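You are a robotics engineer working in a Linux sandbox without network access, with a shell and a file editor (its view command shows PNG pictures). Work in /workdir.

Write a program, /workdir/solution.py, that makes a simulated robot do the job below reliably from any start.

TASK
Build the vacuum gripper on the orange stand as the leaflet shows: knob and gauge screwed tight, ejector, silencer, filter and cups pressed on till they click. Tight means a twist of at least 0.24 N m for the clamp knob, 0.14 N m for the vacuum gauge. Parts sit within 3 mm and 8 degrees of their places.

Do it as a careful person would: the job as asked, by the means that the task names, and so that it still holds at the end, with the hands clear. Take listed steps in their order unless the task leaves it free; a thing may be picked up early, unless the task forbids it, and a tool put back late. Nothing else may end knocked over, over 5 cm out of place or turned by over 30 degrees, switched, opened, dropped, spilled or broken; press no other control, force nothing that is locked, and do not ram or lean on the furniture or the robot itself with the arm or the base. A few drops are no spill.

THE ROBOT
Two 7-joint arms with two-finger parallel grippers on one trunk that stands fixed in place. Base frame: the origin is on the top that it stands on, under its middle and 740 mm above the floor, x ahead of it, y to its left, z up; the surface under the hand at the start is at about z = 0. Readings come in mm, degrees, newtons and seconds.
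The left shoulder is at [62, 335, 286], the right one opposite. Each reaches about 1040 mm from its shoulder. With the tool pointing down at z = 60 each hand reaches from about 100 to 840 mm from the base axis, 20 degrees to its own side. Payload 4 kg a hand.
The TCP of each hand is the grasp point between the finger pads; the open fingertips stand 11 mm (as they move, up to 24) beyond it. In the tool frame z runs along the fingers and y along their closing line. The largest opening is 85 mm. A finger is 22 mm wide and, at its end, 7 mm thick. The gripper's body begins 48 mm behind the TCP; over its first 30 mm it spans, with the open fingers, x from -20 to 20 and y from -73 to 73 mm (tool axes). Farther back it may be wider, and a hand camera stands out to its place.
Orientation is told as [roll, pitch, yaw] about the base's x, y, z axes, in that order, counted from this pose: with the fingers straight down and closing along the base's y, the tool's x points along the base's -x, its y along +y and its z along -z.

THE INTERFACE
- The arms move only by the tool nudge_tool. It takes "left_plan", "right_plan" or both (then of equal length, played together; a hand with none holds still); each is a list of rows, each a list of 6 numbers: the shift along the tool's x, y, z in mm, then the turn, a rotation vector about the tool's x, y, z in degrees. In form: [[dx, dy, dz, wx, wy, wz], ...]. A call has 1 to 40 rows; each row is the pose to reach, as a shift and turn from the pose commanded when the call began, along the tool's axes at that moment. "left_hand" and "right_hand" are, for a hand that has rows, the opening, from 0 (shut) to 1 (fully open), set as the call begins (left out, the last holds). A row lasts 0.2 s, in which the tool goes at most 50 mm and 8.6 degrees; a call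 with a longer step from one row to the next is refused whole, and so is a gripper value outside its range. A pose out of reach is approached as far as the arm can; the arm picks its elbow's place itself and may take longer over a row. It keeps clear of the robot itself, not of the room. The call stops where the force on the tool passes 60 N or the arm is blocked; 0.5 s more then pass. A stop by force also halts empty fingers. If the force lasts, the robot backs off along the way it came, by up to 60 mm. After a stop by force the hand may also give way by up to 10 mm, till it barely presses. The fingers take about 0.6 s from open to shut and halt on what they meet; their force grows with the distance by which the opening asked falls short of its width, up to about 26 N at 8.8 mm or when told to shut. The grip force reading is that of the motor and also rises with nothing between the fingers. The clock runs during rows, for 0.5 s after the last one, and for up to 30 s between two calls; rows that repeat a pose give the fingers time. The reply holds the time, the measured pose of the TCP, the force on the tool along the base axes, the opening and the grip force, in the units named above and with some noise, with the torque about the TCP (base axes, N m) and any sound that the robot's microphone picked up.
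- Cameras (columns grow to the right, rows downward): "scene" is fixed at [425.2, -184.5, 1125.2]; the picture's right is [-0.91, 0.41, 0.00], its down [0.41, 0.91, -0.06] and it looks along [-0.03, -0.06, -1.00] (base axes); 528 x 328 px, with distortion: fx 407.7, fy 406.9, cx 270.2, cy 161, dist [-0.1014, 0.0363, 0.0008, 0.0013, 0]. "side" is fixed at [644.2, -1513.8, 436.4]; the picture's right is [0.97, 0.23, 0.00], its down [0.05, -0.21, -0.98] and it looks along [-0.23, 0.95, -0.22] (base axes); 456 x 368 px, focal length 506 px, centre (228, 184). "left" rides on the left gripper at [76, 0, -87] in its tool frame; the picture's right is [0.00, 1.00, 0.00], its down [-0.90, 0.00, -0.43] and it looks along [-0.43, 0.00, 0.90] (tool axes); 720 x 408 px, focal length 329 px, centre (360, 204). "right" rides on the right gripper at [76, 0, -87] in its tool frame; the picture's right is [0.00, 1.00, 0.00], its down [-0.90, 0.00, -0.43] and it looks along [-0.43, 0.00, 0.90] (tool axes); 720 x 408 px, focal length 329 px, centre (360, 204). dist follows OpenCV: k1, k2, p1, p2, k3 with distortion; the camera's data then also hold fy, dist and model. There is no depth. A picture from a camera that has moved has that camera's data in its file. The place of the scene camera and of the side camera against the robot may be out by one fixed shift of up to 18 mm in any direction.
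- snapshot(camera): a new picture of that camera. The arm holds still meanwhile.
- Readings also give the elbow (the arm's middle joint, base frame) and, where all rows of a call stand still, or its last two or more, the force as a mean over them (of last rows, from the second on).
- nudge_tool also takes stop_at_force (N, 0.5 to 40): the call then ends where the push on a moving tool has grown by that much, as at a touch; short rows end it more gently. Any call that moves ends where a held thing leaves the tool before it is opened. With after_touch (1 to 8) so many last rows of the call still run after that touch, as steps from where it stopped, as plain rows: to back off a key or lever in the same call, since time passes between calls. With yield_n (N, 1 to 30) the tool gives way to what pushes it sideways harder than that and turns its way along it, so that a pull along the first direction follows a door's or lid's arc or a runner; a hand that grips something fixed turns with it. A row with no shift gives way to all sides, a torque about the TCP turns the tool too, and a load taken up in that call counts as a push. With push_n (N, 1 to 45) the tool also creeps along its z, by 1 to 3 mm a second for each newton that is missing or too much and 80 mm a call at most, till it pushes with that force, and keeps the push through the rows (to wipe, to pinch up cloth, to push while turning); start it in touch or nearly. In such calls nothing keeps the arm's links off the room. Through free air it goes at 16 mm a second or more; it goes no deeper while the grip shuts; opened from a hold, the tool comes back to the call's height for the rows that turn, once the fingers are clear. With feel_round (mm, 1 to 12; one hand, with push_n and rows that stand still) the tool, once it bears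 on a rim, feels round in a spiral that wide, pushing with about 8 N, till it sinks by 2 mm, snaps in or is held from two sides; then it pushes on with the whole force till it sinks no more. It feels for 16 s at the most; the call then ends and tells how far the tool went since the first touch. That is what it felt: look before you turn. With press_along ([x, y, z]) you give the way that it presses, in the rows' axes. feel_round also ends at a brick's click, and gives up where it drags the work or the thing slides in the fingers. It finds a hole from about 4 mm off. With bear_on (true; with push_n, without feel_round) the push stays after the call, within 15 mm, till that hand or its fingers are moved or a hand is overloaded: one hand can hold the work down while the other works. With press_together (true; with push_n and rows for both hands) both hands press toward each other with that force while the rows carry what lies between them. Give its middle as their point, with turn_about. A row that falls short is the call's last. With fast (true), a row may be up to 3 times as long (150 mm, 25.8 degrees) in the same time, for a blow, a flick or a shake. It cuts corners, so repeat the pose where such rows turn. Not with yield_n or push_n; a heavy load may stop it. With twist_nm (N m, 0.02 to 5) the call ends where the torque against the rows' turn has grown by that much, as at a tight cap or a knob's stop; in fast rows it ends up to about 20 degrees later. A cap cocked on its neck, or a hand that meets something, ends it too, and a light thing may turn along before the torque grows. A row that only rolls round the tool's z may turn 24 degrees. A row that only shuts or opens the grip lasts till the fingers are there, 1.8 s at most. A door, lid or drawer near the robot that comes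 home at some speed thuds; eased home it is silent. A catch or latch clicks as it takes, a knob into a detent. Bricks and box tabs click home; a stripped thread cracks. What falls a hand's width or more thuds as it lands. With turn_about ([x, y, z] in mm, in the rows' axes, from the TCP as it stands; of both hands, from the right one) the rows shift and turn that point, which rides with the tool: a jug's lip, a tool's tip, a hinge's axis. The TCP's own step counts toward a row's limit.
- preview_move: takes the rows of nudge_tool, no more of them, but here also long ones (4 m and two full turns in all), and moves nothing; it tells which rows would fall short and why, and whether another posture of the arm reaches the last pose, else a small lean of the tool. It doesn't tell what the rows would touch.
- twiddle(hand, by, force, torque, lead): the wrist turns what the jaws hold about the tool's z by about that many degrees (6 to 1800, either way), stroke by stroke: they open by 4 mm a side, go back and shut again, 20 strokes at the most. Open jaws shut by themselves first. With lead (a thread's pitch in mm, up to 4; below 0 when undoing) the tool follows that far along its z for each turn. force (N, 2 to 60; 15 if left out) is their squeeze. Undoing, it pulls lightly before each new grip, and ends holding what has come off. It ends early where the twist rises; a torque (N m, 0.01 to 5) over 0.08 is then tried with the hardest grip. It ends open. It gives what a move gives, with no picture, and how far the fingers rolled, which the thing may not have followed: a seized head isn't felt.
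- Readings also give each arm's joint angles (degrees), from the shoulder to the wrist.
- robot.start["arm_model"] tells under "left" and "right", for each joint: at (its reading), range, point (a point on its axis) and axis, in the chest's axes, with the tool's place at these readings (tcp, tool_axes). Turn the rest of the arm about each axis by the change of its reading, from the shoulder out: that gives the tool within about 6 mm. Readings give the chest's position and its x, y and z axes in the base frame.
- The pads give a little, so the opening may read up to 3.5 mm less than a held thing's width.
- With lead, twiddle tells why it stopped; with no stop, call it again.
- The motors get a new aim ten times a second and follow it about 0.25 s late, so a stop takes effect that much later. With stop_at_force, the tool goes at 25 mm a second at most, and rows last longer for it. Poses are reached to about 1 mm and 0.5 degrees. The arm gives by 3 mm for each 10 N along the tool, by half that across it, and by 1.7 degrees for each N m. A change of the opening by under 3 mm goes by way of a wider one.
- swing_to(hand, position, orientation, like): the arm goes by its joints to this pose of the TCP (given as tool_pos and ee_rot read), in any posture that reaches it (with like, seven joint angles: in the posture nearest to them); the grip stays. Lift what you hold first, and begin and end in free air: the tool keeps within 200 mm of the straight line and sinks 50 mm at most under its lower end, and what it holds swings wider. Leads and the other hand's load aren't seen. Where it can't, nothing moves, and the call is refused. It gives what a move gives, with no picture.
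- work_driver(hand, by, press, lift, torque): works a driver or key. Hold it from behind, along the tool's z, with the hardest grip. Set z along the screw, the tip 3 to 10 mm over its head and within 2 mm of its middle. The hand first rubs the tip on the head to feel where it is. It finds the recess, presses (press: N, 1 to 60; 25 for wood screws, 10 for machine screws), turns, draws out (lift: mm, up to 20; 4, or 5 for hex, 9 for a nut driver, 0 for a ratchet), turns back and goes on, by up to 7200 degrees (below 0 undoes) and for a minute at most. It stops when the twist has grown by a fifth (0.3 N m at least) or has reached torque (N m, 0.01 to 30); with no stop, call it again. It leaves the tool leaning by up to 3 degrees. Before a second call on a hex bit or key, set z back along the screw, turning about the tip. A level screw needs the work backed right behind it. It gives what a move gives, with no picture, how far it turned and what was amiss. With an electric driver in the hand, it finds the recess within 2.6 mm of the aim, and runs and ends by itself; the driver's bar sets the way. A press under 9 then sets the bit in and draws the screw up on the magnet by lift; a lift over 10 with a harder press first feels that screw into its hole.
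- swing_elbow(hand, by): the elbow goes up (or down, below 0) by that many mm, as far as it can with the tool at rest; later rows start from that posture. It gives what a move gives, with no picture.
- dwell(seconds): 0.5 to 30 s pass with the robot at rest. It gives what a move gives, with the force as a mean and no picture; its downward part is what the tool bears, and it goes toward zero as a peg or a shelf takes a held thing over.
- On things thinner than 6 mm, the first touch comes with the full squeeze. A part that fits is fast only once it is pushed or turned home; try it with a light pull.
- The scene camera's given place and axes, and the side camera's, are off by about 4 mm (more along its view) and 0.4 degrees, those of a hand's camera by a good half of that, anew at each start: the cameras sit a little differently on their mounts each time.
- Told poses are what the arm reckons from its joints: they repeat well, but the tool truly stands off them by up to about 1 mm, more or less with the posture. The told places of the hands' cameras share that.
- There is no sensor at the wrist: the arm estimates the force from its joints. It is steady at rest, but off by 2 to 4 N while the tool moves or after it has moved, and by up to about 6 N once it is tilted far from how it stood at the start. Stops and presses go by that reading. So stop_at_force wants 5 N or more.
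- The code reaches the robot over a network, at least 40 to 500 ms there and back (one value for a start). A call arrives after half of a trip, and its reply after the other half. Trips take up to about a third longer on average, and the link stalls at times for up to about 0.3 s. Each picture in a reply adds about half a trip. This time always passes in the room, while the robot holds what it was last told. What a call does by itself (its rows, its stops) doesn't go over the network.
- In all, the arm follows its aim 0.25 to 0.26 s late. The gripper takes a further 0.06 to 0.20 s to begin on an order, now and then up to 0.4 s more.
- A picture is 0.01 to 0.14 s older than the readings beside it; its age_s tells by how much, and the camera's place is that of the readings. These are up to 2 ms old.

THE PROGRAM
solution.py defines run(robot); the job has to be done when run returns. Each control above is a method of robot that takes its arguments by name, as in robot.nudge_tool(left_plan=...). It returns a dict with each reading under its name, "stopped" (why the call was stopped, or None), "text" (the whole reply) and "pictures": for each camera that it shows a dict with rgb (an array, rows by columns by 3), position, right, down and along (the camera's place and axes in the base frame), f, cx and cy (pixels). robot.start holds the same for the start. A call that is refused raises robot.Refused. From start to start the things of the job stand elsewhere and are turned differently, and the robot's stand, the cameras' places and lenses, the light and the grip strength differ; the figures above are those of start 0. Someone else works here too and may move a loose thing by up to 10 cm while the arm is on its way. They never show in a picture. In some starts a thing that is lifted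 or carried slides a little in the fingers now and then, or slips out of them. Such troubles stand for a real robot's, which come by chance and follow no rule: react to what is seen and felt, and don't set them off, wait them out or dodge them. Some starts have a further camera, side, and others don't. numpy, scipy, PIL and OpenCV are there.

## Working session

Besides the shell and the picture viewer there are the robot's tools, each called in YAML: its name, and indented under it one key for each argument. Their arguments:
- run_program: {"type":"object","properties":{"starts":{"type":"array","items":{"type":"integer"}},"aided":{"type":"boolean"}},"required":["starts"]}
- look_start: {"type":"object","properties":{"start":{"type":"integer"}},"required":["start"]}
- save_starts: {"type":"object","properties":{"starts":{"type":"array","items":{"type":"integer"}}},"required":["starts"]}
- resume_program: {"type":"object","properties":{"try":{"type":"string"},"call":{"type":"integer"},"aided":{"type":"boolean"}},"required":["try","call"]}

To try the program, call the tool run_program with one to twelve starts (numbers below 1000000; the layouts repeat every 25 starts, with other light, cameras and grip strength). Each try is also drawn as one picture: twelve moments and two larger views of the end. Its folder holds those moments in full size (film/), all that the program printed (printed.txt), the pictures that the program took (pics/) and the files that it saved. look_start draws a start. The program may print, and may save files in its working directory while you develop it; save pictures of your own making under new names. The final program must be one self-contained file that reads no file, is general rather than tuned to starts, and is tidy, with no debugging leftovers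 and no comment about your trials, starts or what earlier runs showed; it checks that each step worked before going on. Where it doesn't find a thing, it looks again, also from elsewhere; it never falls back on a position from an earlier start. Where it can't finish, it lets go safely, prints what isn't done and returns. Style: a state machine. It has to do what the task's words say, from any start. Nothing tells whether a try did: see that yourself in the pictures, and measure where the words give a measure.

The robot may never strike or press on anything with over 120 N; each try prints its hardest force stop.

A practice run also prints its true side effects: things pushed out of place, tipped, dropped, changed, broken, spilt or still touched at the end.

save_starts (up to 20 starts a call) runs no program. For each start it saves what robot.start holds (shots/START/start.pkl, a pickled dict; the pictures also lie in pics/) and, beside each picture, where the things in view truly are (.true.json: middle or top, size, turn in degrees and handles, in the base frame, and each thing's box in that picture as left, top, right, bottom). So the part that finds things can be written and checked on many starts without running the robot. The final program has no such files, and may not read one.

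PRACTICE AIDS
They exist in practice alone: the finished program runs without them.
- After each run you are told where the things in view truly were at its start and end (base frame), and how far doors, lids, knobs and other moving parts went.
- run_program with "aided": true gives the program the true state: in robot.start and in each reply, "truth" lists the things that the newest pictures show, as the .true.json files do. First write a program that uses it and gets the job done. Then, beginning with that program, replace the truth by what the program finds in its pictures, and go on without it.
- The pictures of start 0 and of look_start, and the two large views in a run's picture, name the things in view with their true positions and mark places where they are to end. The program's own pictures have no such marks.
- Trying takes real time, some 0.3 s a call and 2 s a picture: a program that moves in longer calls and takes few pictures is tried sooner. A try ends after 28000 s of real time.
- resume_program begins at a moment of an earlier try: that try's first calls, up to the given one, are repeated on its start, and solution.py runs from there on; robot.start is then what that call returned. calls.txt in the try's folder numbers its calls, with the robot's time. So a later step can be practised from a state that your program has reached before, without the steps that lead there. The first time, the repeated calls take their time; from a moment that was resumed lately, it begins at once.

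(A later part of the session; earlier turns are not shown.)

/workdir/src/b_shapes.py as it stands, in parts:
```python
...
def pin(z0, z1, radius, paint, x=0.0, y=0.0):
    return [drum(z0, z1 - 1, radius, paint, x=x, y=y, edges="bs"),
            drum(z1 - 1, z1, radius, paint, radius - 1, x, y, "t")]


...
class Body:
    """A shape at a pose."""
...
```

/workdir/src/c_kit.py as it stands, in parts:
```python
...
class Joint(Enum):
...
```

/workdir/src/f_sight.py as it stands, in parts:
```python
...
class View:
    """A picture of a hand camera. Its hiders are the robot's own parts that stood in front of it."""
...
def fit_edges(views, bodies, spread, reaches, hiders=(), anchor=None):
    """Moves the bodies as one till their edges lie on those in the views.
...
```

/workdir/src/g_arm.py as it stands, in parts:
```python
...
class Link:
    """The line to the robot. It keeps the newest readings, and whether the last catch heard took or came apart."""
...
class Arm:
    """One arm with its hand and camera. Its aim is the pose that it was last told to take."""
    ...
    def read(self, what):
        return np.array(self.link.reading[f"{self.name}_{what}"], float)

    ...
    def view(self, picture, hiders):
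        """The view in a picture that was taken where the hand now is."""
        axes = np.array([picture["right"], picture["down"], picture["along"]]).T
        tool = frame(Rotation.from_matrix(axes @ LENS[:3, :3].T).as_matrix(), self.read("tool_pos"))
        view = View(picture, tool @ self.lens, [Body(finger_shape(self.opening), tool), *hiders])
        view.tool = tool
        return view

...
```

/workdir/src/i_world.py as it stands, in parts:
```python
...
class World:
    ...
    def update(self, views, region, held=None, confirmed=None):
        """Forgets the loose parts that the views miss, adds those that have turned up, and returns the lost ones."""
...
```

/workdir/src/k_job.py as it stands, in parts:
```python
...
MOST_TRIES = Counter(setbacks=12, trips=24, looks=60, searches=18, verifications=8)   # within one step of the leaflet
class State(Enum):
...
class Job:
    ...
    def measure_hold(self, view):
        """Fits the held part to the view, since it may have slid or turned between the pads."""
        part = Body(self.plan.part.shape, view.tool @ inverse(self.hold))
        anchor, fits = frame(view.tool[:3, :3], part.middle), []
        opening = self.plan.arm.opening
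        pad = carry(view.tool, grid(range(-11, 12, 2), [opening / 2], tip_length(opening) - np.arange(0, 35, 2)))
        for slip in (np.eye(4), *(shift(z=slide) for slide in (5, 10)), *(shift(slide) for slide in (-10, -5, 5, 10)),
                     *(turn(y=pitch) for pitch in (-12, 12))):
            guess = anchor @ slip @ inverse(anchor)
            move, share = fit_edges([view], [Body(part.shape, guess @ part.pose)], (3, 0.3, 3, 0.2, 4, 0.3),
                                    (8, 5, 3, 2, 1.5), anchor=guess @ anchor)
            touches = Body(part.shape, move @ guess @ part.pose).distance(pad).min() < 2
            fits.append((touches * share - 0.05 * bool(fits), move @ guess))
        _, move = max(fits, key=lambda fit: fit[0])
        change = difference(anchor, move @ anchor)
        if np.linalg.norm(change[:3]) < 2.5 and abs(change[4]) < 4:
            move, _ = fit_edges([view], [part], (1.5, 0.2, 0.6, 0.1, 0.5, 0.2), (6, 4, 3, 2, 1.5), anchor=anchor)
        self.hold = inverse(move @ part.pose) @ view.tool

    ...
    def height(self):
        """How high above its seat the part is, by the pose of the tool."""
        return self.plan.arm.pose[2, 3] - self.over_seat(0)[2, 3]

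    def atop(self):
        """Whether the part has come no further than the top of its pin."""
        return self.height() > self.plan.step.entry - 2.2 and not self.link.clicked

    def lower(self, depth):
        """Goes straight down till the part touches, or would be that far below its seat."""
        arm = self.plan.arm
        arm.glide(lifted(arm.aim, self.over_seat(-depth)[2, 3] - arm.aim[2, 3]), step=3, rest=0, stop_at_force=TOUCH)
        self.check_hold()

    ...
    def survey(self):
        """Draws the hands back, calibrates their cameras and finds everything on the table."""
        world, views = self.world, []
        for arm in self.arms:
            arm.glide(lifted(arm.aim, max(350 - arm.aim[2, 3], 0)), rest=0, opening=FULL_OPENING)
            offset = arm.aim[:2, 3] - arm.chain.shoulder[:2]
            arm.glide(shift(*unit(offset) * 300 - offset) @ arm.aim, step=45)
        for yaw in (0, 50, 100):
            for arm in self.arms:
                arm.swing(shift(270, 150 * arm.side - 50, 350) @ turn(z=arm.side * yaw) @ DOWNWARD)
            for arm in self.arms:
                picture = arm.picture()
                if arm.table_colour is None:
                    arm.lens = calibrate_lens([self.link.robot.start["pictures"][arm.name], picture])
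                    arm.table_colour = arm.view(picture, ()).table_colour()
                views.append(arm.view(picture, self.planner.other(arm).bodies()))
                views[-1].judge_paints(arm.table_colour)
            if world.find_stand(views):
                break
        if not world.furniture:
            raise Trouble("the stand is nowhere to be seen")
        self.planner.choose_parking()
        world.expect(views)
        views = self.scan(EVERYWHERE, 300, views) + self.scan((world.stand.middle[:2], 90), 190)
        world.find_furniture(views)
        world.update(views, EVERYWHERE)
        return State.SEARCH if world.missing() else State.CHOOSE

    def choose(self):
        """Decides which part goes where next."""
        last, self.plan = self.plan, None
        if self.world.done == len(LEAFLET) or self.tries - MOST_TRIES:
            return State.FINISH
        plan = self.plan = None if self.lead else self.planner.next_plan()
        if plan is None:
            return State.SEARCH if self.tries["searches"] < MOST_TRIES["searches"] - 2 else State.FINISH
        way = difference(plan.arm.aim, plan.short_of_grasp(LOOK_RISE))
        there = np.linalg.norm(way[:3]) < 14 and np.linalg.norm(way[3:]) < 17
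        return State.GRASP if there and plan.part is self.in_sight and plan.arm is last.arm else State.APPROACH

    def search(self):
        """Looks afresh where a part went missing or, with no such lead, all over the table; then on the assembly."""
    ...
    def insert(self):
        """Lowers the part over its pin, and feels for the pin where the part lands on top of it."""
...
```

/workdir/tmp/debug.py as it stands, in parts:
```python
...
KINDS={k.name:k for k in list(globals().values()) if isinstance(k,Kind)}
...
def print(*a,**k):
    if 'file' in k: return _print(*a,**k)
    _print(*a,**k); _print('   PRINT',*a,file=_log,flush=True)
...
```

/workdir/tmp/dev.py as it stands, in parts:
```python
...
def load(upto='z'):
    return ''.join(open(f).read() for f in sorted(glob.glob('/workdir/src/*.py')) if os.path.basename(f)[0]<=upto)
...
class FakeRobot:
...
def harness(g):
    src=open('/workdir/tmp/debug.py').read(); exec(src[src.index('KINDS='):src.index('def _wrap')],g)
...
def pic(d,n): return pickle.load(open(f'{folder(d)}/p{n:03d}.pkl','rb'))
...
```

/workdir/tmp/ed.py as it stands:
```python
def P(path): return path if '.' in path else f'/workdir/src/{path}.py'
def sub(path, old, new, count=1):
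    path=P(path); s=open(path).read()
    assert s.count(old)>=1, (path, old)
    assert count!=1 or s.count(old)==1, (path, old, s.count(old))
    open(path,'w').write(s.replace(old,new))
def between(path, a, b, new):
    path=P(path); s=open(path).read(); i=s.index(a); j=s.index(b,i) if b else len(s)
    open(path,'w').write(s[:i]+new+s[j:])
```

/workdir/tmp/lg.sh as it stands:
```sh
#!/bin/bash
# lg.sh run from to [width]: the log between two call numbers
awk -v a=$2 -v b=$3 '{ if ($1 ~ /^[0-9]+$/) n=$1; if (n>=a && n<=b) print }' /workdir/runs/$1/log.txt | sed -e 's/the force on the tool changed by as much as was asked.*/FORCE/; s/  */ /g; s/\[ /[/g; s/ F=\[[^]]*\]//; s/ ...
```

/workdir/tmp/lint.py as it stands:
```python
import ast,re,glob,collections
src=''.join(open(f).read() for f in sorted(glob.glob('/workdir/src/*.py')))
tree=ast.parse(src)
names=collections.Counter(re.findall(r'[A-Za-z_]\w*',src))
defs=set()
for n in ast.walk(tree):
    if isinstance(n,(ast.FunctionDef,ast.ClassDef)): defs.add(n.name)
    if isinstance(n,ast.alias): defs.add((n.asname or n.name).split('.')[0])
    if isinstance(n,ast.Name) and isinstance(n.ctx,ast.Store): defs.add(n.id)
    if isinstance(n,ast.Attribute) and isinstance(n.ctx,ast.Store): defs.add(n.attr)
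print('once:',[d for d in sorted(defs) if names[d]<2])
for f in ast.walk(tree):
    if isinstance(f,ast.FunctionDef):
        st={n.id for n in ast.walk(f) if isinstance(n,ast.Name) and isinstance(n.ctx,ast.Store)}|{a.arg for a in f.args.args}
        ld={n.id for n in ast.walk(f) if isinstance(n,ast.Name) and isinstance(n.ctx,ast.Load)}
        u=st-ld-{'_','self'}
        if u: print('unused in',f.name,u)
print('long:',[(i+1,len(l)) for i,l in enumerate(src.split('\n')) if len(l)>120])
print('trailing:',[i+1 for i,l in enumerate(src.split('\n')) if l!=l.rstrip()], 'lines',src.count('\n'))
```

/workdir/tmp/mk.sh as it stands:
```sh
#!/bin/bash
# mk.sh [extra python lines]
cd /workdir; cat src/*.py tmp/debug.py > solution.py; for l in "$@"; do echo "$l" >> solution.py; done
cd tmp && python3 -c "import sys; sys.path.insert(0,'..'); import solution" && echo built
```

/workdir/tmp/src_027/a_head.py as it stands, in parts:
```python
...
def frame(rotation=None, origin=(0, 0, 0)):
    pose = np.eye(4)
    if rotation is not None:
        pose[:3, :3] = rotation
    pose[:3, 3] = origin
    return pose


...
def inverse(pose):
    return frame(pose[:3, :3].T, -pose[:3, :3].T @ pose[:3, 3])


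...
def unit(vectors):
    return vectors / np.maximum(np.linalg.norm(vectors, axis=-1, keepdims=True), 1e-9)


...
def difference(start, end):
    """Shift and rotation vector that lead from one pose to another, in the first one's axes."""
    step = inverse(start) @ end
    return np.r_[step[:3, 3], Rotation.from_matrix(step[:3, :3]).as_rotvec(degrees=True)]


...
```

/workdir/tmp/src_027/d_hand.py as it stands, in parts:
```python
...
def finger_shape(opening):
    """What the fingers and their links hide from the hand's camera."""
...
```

```bash
cd /workdir/tmp && ./lg.sh 031_start1001 383 400 240 | cut -c1-240; echo; ./lg.sh 031_start1009 427 446 240 | cut -c1-240; echo;  ./lg.sh 031_start1010 220 242 200
```

```text
 383 nudge l {'stop_at_force': 8} p=[461.1 94.3 39.5] r=[0.1 0.1 74.9] w=31.7 
 384 nudge l {'left_hand': 0} p=[461.2 94.2 39.7] r=[0.1 0.2 74.9] w=17.6 
 385 nudge l p=[461.7 93.8 51.9] r=[0.1 0.2 74.9] w=17.6 
== carry (step 11, call 385)
 386 nudge l p=[462. 94.2 101.7] r=[0.1 0.2 74.9] w=17.6 
 387 swing l p=[254.3 -161.3 199.4] r=[0.1 0.2 74.9] w=17.2 [67. 35. -3. 78. 2. 67. 36.] 
 388 nudge l p=[254. -160.8 158.8] r=[0.1 0.2 74.9] w=17.2 
== align (step 11, call 388)
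 389 picture 70 left align
 SLID stem sleeve [2. 0. -2. -0. -0.8 0. ]
 390 nudge l p=[254.2 -163.4 156. ] r=[0. -0.8 74.9] w=17.2 
 hold [2. 0. -2. -0. -0.8 0. ] seat [254.9 -161.6 63.9] -90.6
== insert (step 11, call 390)
 391 nudge l {'stop_at_force': 8} p=[254.5 -164.4 149.3] r=[0. -0.9 74.9] w=17.2 stopped in row 5 (left hand): FORCE
 392 picture 71 left insert
 SLID stem sleeve [2. 0. -2.1 -0. -0.7 -0. ]
 393 nudge l {'left_hand': 0.34} p=[254.5 -164.1 149.4] r=[0. -0.8 74.9] w=29.3 heard: thud
 height 43.16111408600014 clicked False
== verify (step 11, call 393)
 394 nudge l p=[254.3 -163.3 178.4] r=[0. -0.8 74.9] w=29.3 
 395 nudge l {'left_hand': 0.66} p=[254.3 -163.3 178.2] r=[0. -0.8 74.9] w=56.3 
 396 picture 72 left verify
 measure stem sleeve share 0.09 height -1.3
 397 swing l p=[255.3 -161.5 193.5] r=[0.1 0. 4.7] w=56.3 [66. 35. -4. 79. 2. 66. 105.] 
 398 picture 73 left verify
 measure stem sleeve share 0.31 height 45.9
 399 swing l p=[255.4 -161.4 192.9] r=[0.2 0. 144.7] w=56.3 [68. 35. -1. 79. 0. 66. -33.] 
 400 picture 74 left verify
 measure stem sleeve share 0.10 height -1.9
 TROUBLE the stem sleeve isn't at its place
 PRINT verify: the stem sleeve isn't at its place
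== recover (step 11, call 400)

 427 picture 76 left align
 428 nudge l p=[399.4 -287.2 145.7] r=[0. 0. -30.2] w=30.4 
 hold [0.7 0.1 0.1 0. -0. -0. ] seat [400. -287.5 100.2] -89.9
== insert (step 12, call 428)
 429 nudge l {'stop_at_force': 8} p=[399.2 -286.6 140.4] r=[0. 0. -30.2] w=30.4 stopped in row 5 (left hand): FORCE
 430 picture 77 left insert
 431 nudge l {'push_n': 11, 'feel_round': 4} p=[398.9 -289.7 130.7] r=[-0.1 -0.9 -30.4] w=30.4 the left tool went since the first touch: [-0.3, -2.9, -9.7] | stopped in row 3 (left hand): it sank and bears again, or is held from two sides; 
 432 nudge l {'stop_at_force': 8} p=[398.9 -289.7 130.7] r=[-0.1 -0.9 -30.4] w=30.4 
 height -0.7107682441493353 clicked False
== press (step 12, call 432)
 433 nudge l {'stop_at_force': 8} p=[399. -289.8 130.6] r=[-0.2 -1. -30.4] w=30.4 
 434 nudge l {'stop_at_force': 8} p=[399.1 -289.9 130.5] r=[-0.3 -1. -30.4] w=30.4 
 435 nudge l {'left_hand': 0.51} p=[399. -289.7 130.4] r=[-0.3 -0.9 -30.4] w=43.6 
== verify (step 12, call 435)
 436 nudge l p=[398.3 -290.1 170.1] r=[-0.3 -1. -30.4] w=43.6 
 437 nudge l {'left_hand': 0.66} p=[398.4 -290. 170. ] r=[-0.3 -1. -30.4] w=56.8 
 438 picture 78 left verify
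 measure suction cup share 0.89 height 0.3
== retake (step 12, call 438)
 PRINT The suction cup isn't home yet.
 439 nudge l p=[400.1 -287.5 181.6] r=[0.1 0. -30.4] w=56.8 
 440 nudge l {'left_hand': 0.51} p=[400.1 -287.5 181.9] r=[0.1 0. -30.4] w=42.8 
 441 nudge l {'stop_at_force': 8} p=[400.9 -287.1 131.9] r=[0.1 0.1 -30.4] w=42.8 
 442 nudge l {'left_hand': 0} p=[400.7 -287.3 132.1] r=[0.1 0. -30.4] w=30.4 
== insert (step 12, call 442)
 443 nudge l {'stop_at_force': 8} p=[400. -287.9 130.8] r=[0.6 -0.1 -30.4] w=30.4 heard: snap
 height -0.752160033486291 clicked True
== press (step 12, call 443)
 444 nudge l {'left_hand': 0.51} p=[400.9 -287. 128.7] r=[0.2 0.2 -30.4] w=42.8 
== verify (step 12, call 444)
 445 nudge l p=[400.6 -287.1 178.3] r=[0.2 0.2 -30.4] w=42.8 
 446 nudge l {'left_hand': 0.66} p=[400.6 -287. 178.3] r=[0.2 0.2 -30.4] w=56 

 220 picture 42 left align
 221 nudge l p=[352.1 -153.7 107.7] r=[0.1 0.1 75. ] w=21.2 
 hold [-0.2 -0. -0.3 -0. 0.4 -0. ] seat [352.3 -153.8 64.2] -90
== insert (step 5, call 221)
 222 nudge l {'stop_at_force': 8} p=[352.3 -153.9 101.3] r=[0.2 0.1 75. ] w=21.2 stopped in row 6 (left hand): FORCE
 height 6.794440231840682 clicked False
== press (step 5, call 222)
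 223 nudge l {'stop_at_force': 8} p=[352.6 -154.1 101.5] r=[0.1 0.2 75. ] w=21.2 stopped in row 4 (left hand): FORCE
 224 nudge l {'stop_at_force': 8} p=[352.6 -153.8 101. ] r=[0.1 0.2 75. ] w=21.2 stopped in row 4 (left hand): FORCE
 225 nudge l {'left_hand': 0.39} p=[352.6 -153.8 101. ] r=[0.1 0.1 75. ] w=33.2 
== verify (step 5, call 225)
 226 nudge l p=[352.3 -153.1 150.5] r=[0. 0.3 75. ] w=33.2 
 227 nudge l {'left_hand': 0.66} p=[352.3 -153.1 150.5] r=[0. 0.3 75. ] w=56.4 
 228 picture 43 left verify
 measure ejector share 0.89 height 0.4
 229 swing l p=[352.1 -153.8 165.2] r=[-0.2 0.1 5. ] w=56.4 [57. 41. -3. 73. 2. 66. 115.] 
 230 picture 44 left verify
 measure ejector share 0.87 height -0
 231 swing l p=[352.4 -153.9 164.8] r=[0.2 0. 144.6] w=56.4 [59. 41. -0. 73. -0. 66. -23.] 
 232 picture 45 left verify
 measure ejector share 0.80 height 0
== retake (step 5, call 232)
 PRINT The ejector isn't home yet.
 233 swing l p=[352.4 -153.3 164.5] r=[0. -0.1 75.2] w=56.4 [58. 41. -2. 73. 1. 66. 45.] 
 234 nudge l p=[352.7 -153.6 144.6] r=[0. -0.1 74.7] w=56.4 
 235 nudge l {'left_hand': 0.39} p=[352.7 -153.5 144.7] r=[-0.1 -0.1 74.7] w=33.2 
 236 nudge l {'stop_at_force': 8} p=[352.4 -153.7 94. ] r=[0. -0.1 74.7] w=33.2 
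 237 nudge l {'left_hand': 0} p=[352.4 -153.8 94.2] r=[0. -0.1 74.7] w=21.2 
== insert (step 5, call 237)
 238 nudge l {'stop_at_force': 8} p=[352.5 -153.8 92.9] r=[0. -0.1 74.7] w=21.2 heard: snap
 height -1.198590066099456 clicked True
== press (step 5, call 238)
 239 nudge l {'left_hand': 0.39} p=[353. -153. 91.3] r=[0. 0. 74.7] w=33.2 
== verify (step 5, call 239)
 240 nudge l p=[352.5 -153.4 150. ] r=[0. -0.1 74.7] w=33.2 
 241 nudge l {'left_hand': 0.66} p=[352.5 -153.4 150. ] r=[0. -0.1 74.7] w=56.4 
 242 picture 46 left verify
 measure ejector share 0.88 height -0.8
 PRINT The ejector is on.
== choose (step 6, call 242)
 plan right silencer[579 -519 13]q0.75 slant 0 open 30 gap 10 -> step cpu 0.1
== approach (step 6, call 242)
```

```bash
cd /workdir/tmp && cat > t_hs.py <<'E'
import glob,re,sys,numpy as np,collections,pickle
np.set_printoptions(suppress=True,precision=1,linewidth=200)
names=['plate','frame','washer','knob','gauge','ejector','silencer','filter']+['sleeve']*4+['cup']*4
R=[]
for run in sys.argv[1:]:
  for d in sorted(glob.glob(f'/workdir/runs/{run}*')):
    L=open(d+'/log.txt').read()
    for m in re.finditer(r'== align \(step (\d+).*?\n(.*?)== insert.*?\n(.*?)\n==',L,re.S):
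        h=re.search(r'hold \[([^]]*)\]',m[2]); p=re.search(r'picture (\d+)',m[2]); hh=re.search(r'height (\S+) clicked (\S+)',m[3])
        if not h or 'TROUBLE' in m[2]: continue
        f=re.search(r'first touch: \[([^]]*)\]',m[3])
        R.append(dict(d=d,pic=int(p[1]),kind=names[int(m[1])],hold=np.array(h[1].split(),float),height=hh and hh[1]!='None' and float(hh[1]),feel=f and np.array(f[1].split(','),float),look='picture' in m[3]))
pickle.dump(R,open('aligns.pkl','wb'))
for k in dict.fromkeys(names):
    S=[r for r in R if r['kind']==k]; H=np.array([r['hold'] for r in S]); big=np.linalg.norm(H,axis=1)>2.5
    hs=np.array([r['height'] for r in S if r['height'] not in (None,False)])
    print(k,len(S),'mean',H[~big].mean(0)[[0,2,4]],'sd',H[~big].std(0)[[0,2,4]],'height pct',np.percentile(hs,[5,50,95]),'feel',sum(r['feel'] is not None for r in S),'big',big.sum())
    for r,b in zip(S,big):
        if b and k in('sleeve','knob','filter','ejector','gauge'): print('      ',r['d'][-13:],r['pic'],r['hold'][[0,2,4]],'h',r['height'] and round(r['height'],1),r['feel'])
E
python3 t_hs.py 027 028 031
```

```text
plate 35 mean [0.3 0.1 0.1] sd [0.3 0.2 0.2] height pct [-0.2  0.3  0.7] feel 0 big 1
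frame 35 mean [ 0.1 -0.3  0.2] sd [0.2 0.3 0.2] height pct [-0.3  0.1  0.5] feel 0 big 1
washer 35 mean [ 0.4 -0.1 -0.1] sd [0.4 0.2 0.1] height pct [-0.3  0.3  1.1] feel 0 big 0
knob 34 mean [ 0.8 -0.5 -0.1] sd [0.4 0.3 0.1] height pct [ 5.7  7.2 10.7] feel 2 big 3
       /027_start503 46 [ 2.9 -2.7 -0.3] h 9.3 None
       /028_start610 47 [ 1.3  1.3 -4.6] h 8.5 None
       031_start1005 35 [ 2.4 -1.4 -0. ] h 10.5 None
gauge 34 mean [0.2 0.  0.2] sd [0.4 0.4 0.1] height pct [1.8 3.1 4.6] feel 2 big 7
       /027_start441 41 [ 1.  -0.1 -5. ] h 3.6 None
       /027_start504 42 [ 2.7 -1.1 -5.8] h 1.3 None
       /027_start513 39 [ 0.9  1.8 -5. ] h 5.0 [ 1.2  0.3 -6. ]
       /028_start612 57 [-1.6  2.9  2.4] h 5.6 None
       /028_start614 41 [ 2.3 -0.8 -6.3] h 2.3 None
       /028_start618 50 [ 1.2  0.9 -5.4] h 4.0 None
       031_start1009 45 [ 0.8 -2.3  1.5] h 0.8 None
ejector 34 mean [ 0.1 -0.1  0.2] sd [0.4 0.2 0.1] height pct [-0.7  0.   6.6] feel 1 big 2
       /028_start610 53 [-1.5  2.2  1.1] h 0.7 None
       /028_start611 59 [ 4.  -7.7  0.2] h -0.2 None
silencer 34 mean [ 0.3 -0.  -0. ] sd [0.3 0.1 0.1] height pct [-0.6 -0.   0.6] feel 0 big 0
filter 34 mean [0.2 0.  0. ] sd [0.3 0.2 0.1] height pct [-0.2  0.2  1.1] feel 9 big 0
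sleeve 137 mean [ 0.4 -0.2  0.2] sd [0.4 0.2 0.3] height pct [-1.5 -0.5  9.3] feel 2 big 5
       /027_start501 92 [ 3.3 -2.9 -1.2] h -2.1 None
       /027_start503 82 [ 2.1 -2.2 -1.1] h -1.6 None
       /028_start610 68 [ 2.5 -1.7 -1.2] h 41.9 None
       031_start1001 70 [ 2.  -2.  -0.8] h 43.2 None
       031_start1010 54 [ 2.8 -2.6 -0.7] h -2.1 None
cup 134 mean [ 0.3 -0.  -0. ] sd [0.3 0.1 0.1] height pct [-0.9  0.2  1.2] feel 18 big 1
```

```bash
cd /workdir/tmp && cat > t_hs2.py <<'E'
from dev import *
import numpy as np,re
g={}; exec(load(),g); harness(g); globals().update({k:v for k,v in g.items() if not k.startswith('__')})
np.set_printoptions(suppress=True,precision=1,linewidth=200)
R=pickle.load(open('aligns.pkl','rb')); out=[]
for r in R:
    e=pic(r['d'],r['pic']); p=e['job']['plan']; kind=KINDS[p['part'][0]]
    link=Link(FakeRobot(pickle.load(open(r['d']+'/first.pkl','rb')))); link.reading=e['reading']; a=Arm(link,e['hand']); a.lens=e['job']['arms'][e['hand']=='right'][1]
    v=a.view(e['pic'],()); 
    out.append(dict(r,rgb=e['pic'],pose=v.pose,tool=v.tool,opening=a.opening,plan=p['hold'],name=kind.name))
pickle.dump(out,open('aligns2.pkl','wb'))
E
cat > t_hs3.py <<'E'
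from dev import *
import numpy as np,re
g={}; exec(load(),g); harness(g); globals().update({k:v for k,v in g.items() if not k.startswith('__')})
np.set_printoptions(suppress=True,precision=1,linewidth=200)
R=pickle.load(open('aligns2.pkl','rb'))
for name in dict.fromkeys(r['name'] for r in R):
    D=[]
    for r in [r for r in R if r['name']==name][:70]:
        v=View(r['rgb'],r['pose'],[Body(finger_shape(r['opening']),r['tool'])]); part=Body(KINDS[name].shape,r['tool']@inverse(r['plan']))
        anchor=frame(r['tool'][:3,:3],part.middle)
        move,share=fit_edges([v],[part],(3,.3,3,.2,4,.3),(8,5,3,2,1.5),anchor=anchor); c=difference(anchor,move@anchor)
        ray=unit((part.middle-v.eye)@anchor[:3,:3]); D.append([c[:3]@ray,c[0]*ray[2]-c[2]*ray[0],c[4],share*10])
    D=np.array(D); print(f'{name:14s} ray',ray,'along',np.percentile(D[:,0],[3,25,50,75,97]),'across',np.percentile(D[:,1],[3,25,50,75,97]),'pitch',np.percentile(D[:,2],[3,25,50,75,97]),'share',np.median(D[:,3]).round(1))
E
OMP_NUM_THREADS=1 python3 t_hs2.py; OMP_NUM_THREADS=1 python3 t_hs3.py
```

```text
adapter plate  ray [-0.6 -0.   0.8] along [-0.5 -0.1  0.1  0.3  0.6] across [-0.9 -0.6 -0.3 -0.1  0.3] pitch [-1.2 -0.9 -0.2  0.   0.5] share 9.0
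gripper frame  ray [-0.7  0.   0.7] along [-0.2 -0.   0.2  0.5  1.1] across [-0.2  0.   0.1  0.4  0.7] pitch [-0.4 -0.3 -0.2 -0.1  0.1] share 8.0
washer         ray [-0.6 -0.   0.8] along [-1.4 -0.1  0.3  0.5  1.4] across [-0.9 -0.5 -0.3 -0.1  0.3] pitch [-0.7  0.1  0.6  1.   1.5] share 8.8
clamp knob     ray [-0.6 -0.   0.8] along [0.6 0.9 1.4 1.8 2.5] across [-1.2 -0.6 -0.4 -0.1  0.3] pitch [-1.2 -0.4 -0.1  0.2  0.5] share 6.3
vacuum gauge   ray [-0.6  0.   0.8] along [-1.7 -0.9 -0.4  0.1  1.3] across [-0.9 -0.7 -0.4 -0.1  0.7] pitch [-2.4 -1.8 -1.3 -0.6  5. ] share 6.2
ejector        ray [-0.6  0.   0.8] along [-0.5 -0.2  0.2  0.4  4. ] across [-0.6 -0.4 -0.2  0.1  0.7] pitch [-0.8 -0.6 -0.3 -0.1  4.5] share 7.0
silencer       ray [-0.6  0.   0.8] along [-1.1  0.1  0.4  0.7  1.2] across [-0.7 -0.4 -0.3 -0.1  0.3] pitch [-0.5 -0.   0.1  0.2  0.5] share 7.9
air filter     ray [-0.6  0.   0.8] along [-0.7 -0.3 -0.1  0.2  1.1] across [-0.7 -0.5 -0.2 -0.   0.3] pitch [-0.4 -0.2 -0.1 -0.   0.1] share 7.6
stem sleeve    ray [-0.6  0.   0.8] along [-0.9  0.   0.5  1.5  2.5] across [-0.9 -0.5 -0.3 -0.   0.2] pitch [-1.3 -1.  -0.8  0.6  1.3] share 7.0
suction cup    ray [-0.6  0.   0.8] along [-0.4 -0.   0.4  0.8  1.5] across [-0.7 -0.4 -0.2 -0.   0.4] pitch [-0.3 -0.1  0.1  0.2  0.3] share 8.2
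```

```bash
cd /workdir/tmp && python3 - <<'E'
from ed import *
sub('k_job','''            return State.SEARCH if self.tries["searches"] < MOST_TRIES["searches"] - 2 else State.FINISH
''','''            return State.SEARCH
''')
sub('k_job','''        """Fits the held part to the view, since it may have slid or turned between the pads."""
''','''        """Fits the held part to the view, since it may have slid or turned between the pads.

        One view tells the distance only roughly, so a small change along the line of sight is no sign of a slide.
        """
''')
sub('k_job','''        change = difference(anchor, move @ anchor)
        if np.linalg.norm(change[:3]) < 2.5 and abs(change[4]) < 4:
''','''        change, sight = difference(anchor, move @ anchor), unit((part.middle - view.eye) @ anchor[:3, :3])
        if abs(change[:3] @ sight) < 5 and np.linalg.norm(np.cross(change[:3], sight)) < 1.8 and abs(change[4]) < 4:
''')
sub('k_job','''        """Whether the part has come no further than the top of its pin."""
        return self.height() > self.plan.step.entry - 2.2 and not self.link.clicked
''','''        """Whether the part has come no further than the top of its pin. A thread stops it only a little lower."""
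        step = self.plan.step
        return self.height() > step.entry - (2.2 if step.joint is Joint.SCREWED else 5) and not self.link.clicked
''')
E
python3 lint.py; ./mk.sh
```

```text
once: ['align', 'approach', 'choose', 'insert', 'press', 'recover', 'retake', 'screw', 'search', 'set_down', 'survey', 'verify']
long: []
trailing: [] lines 2194
built
```

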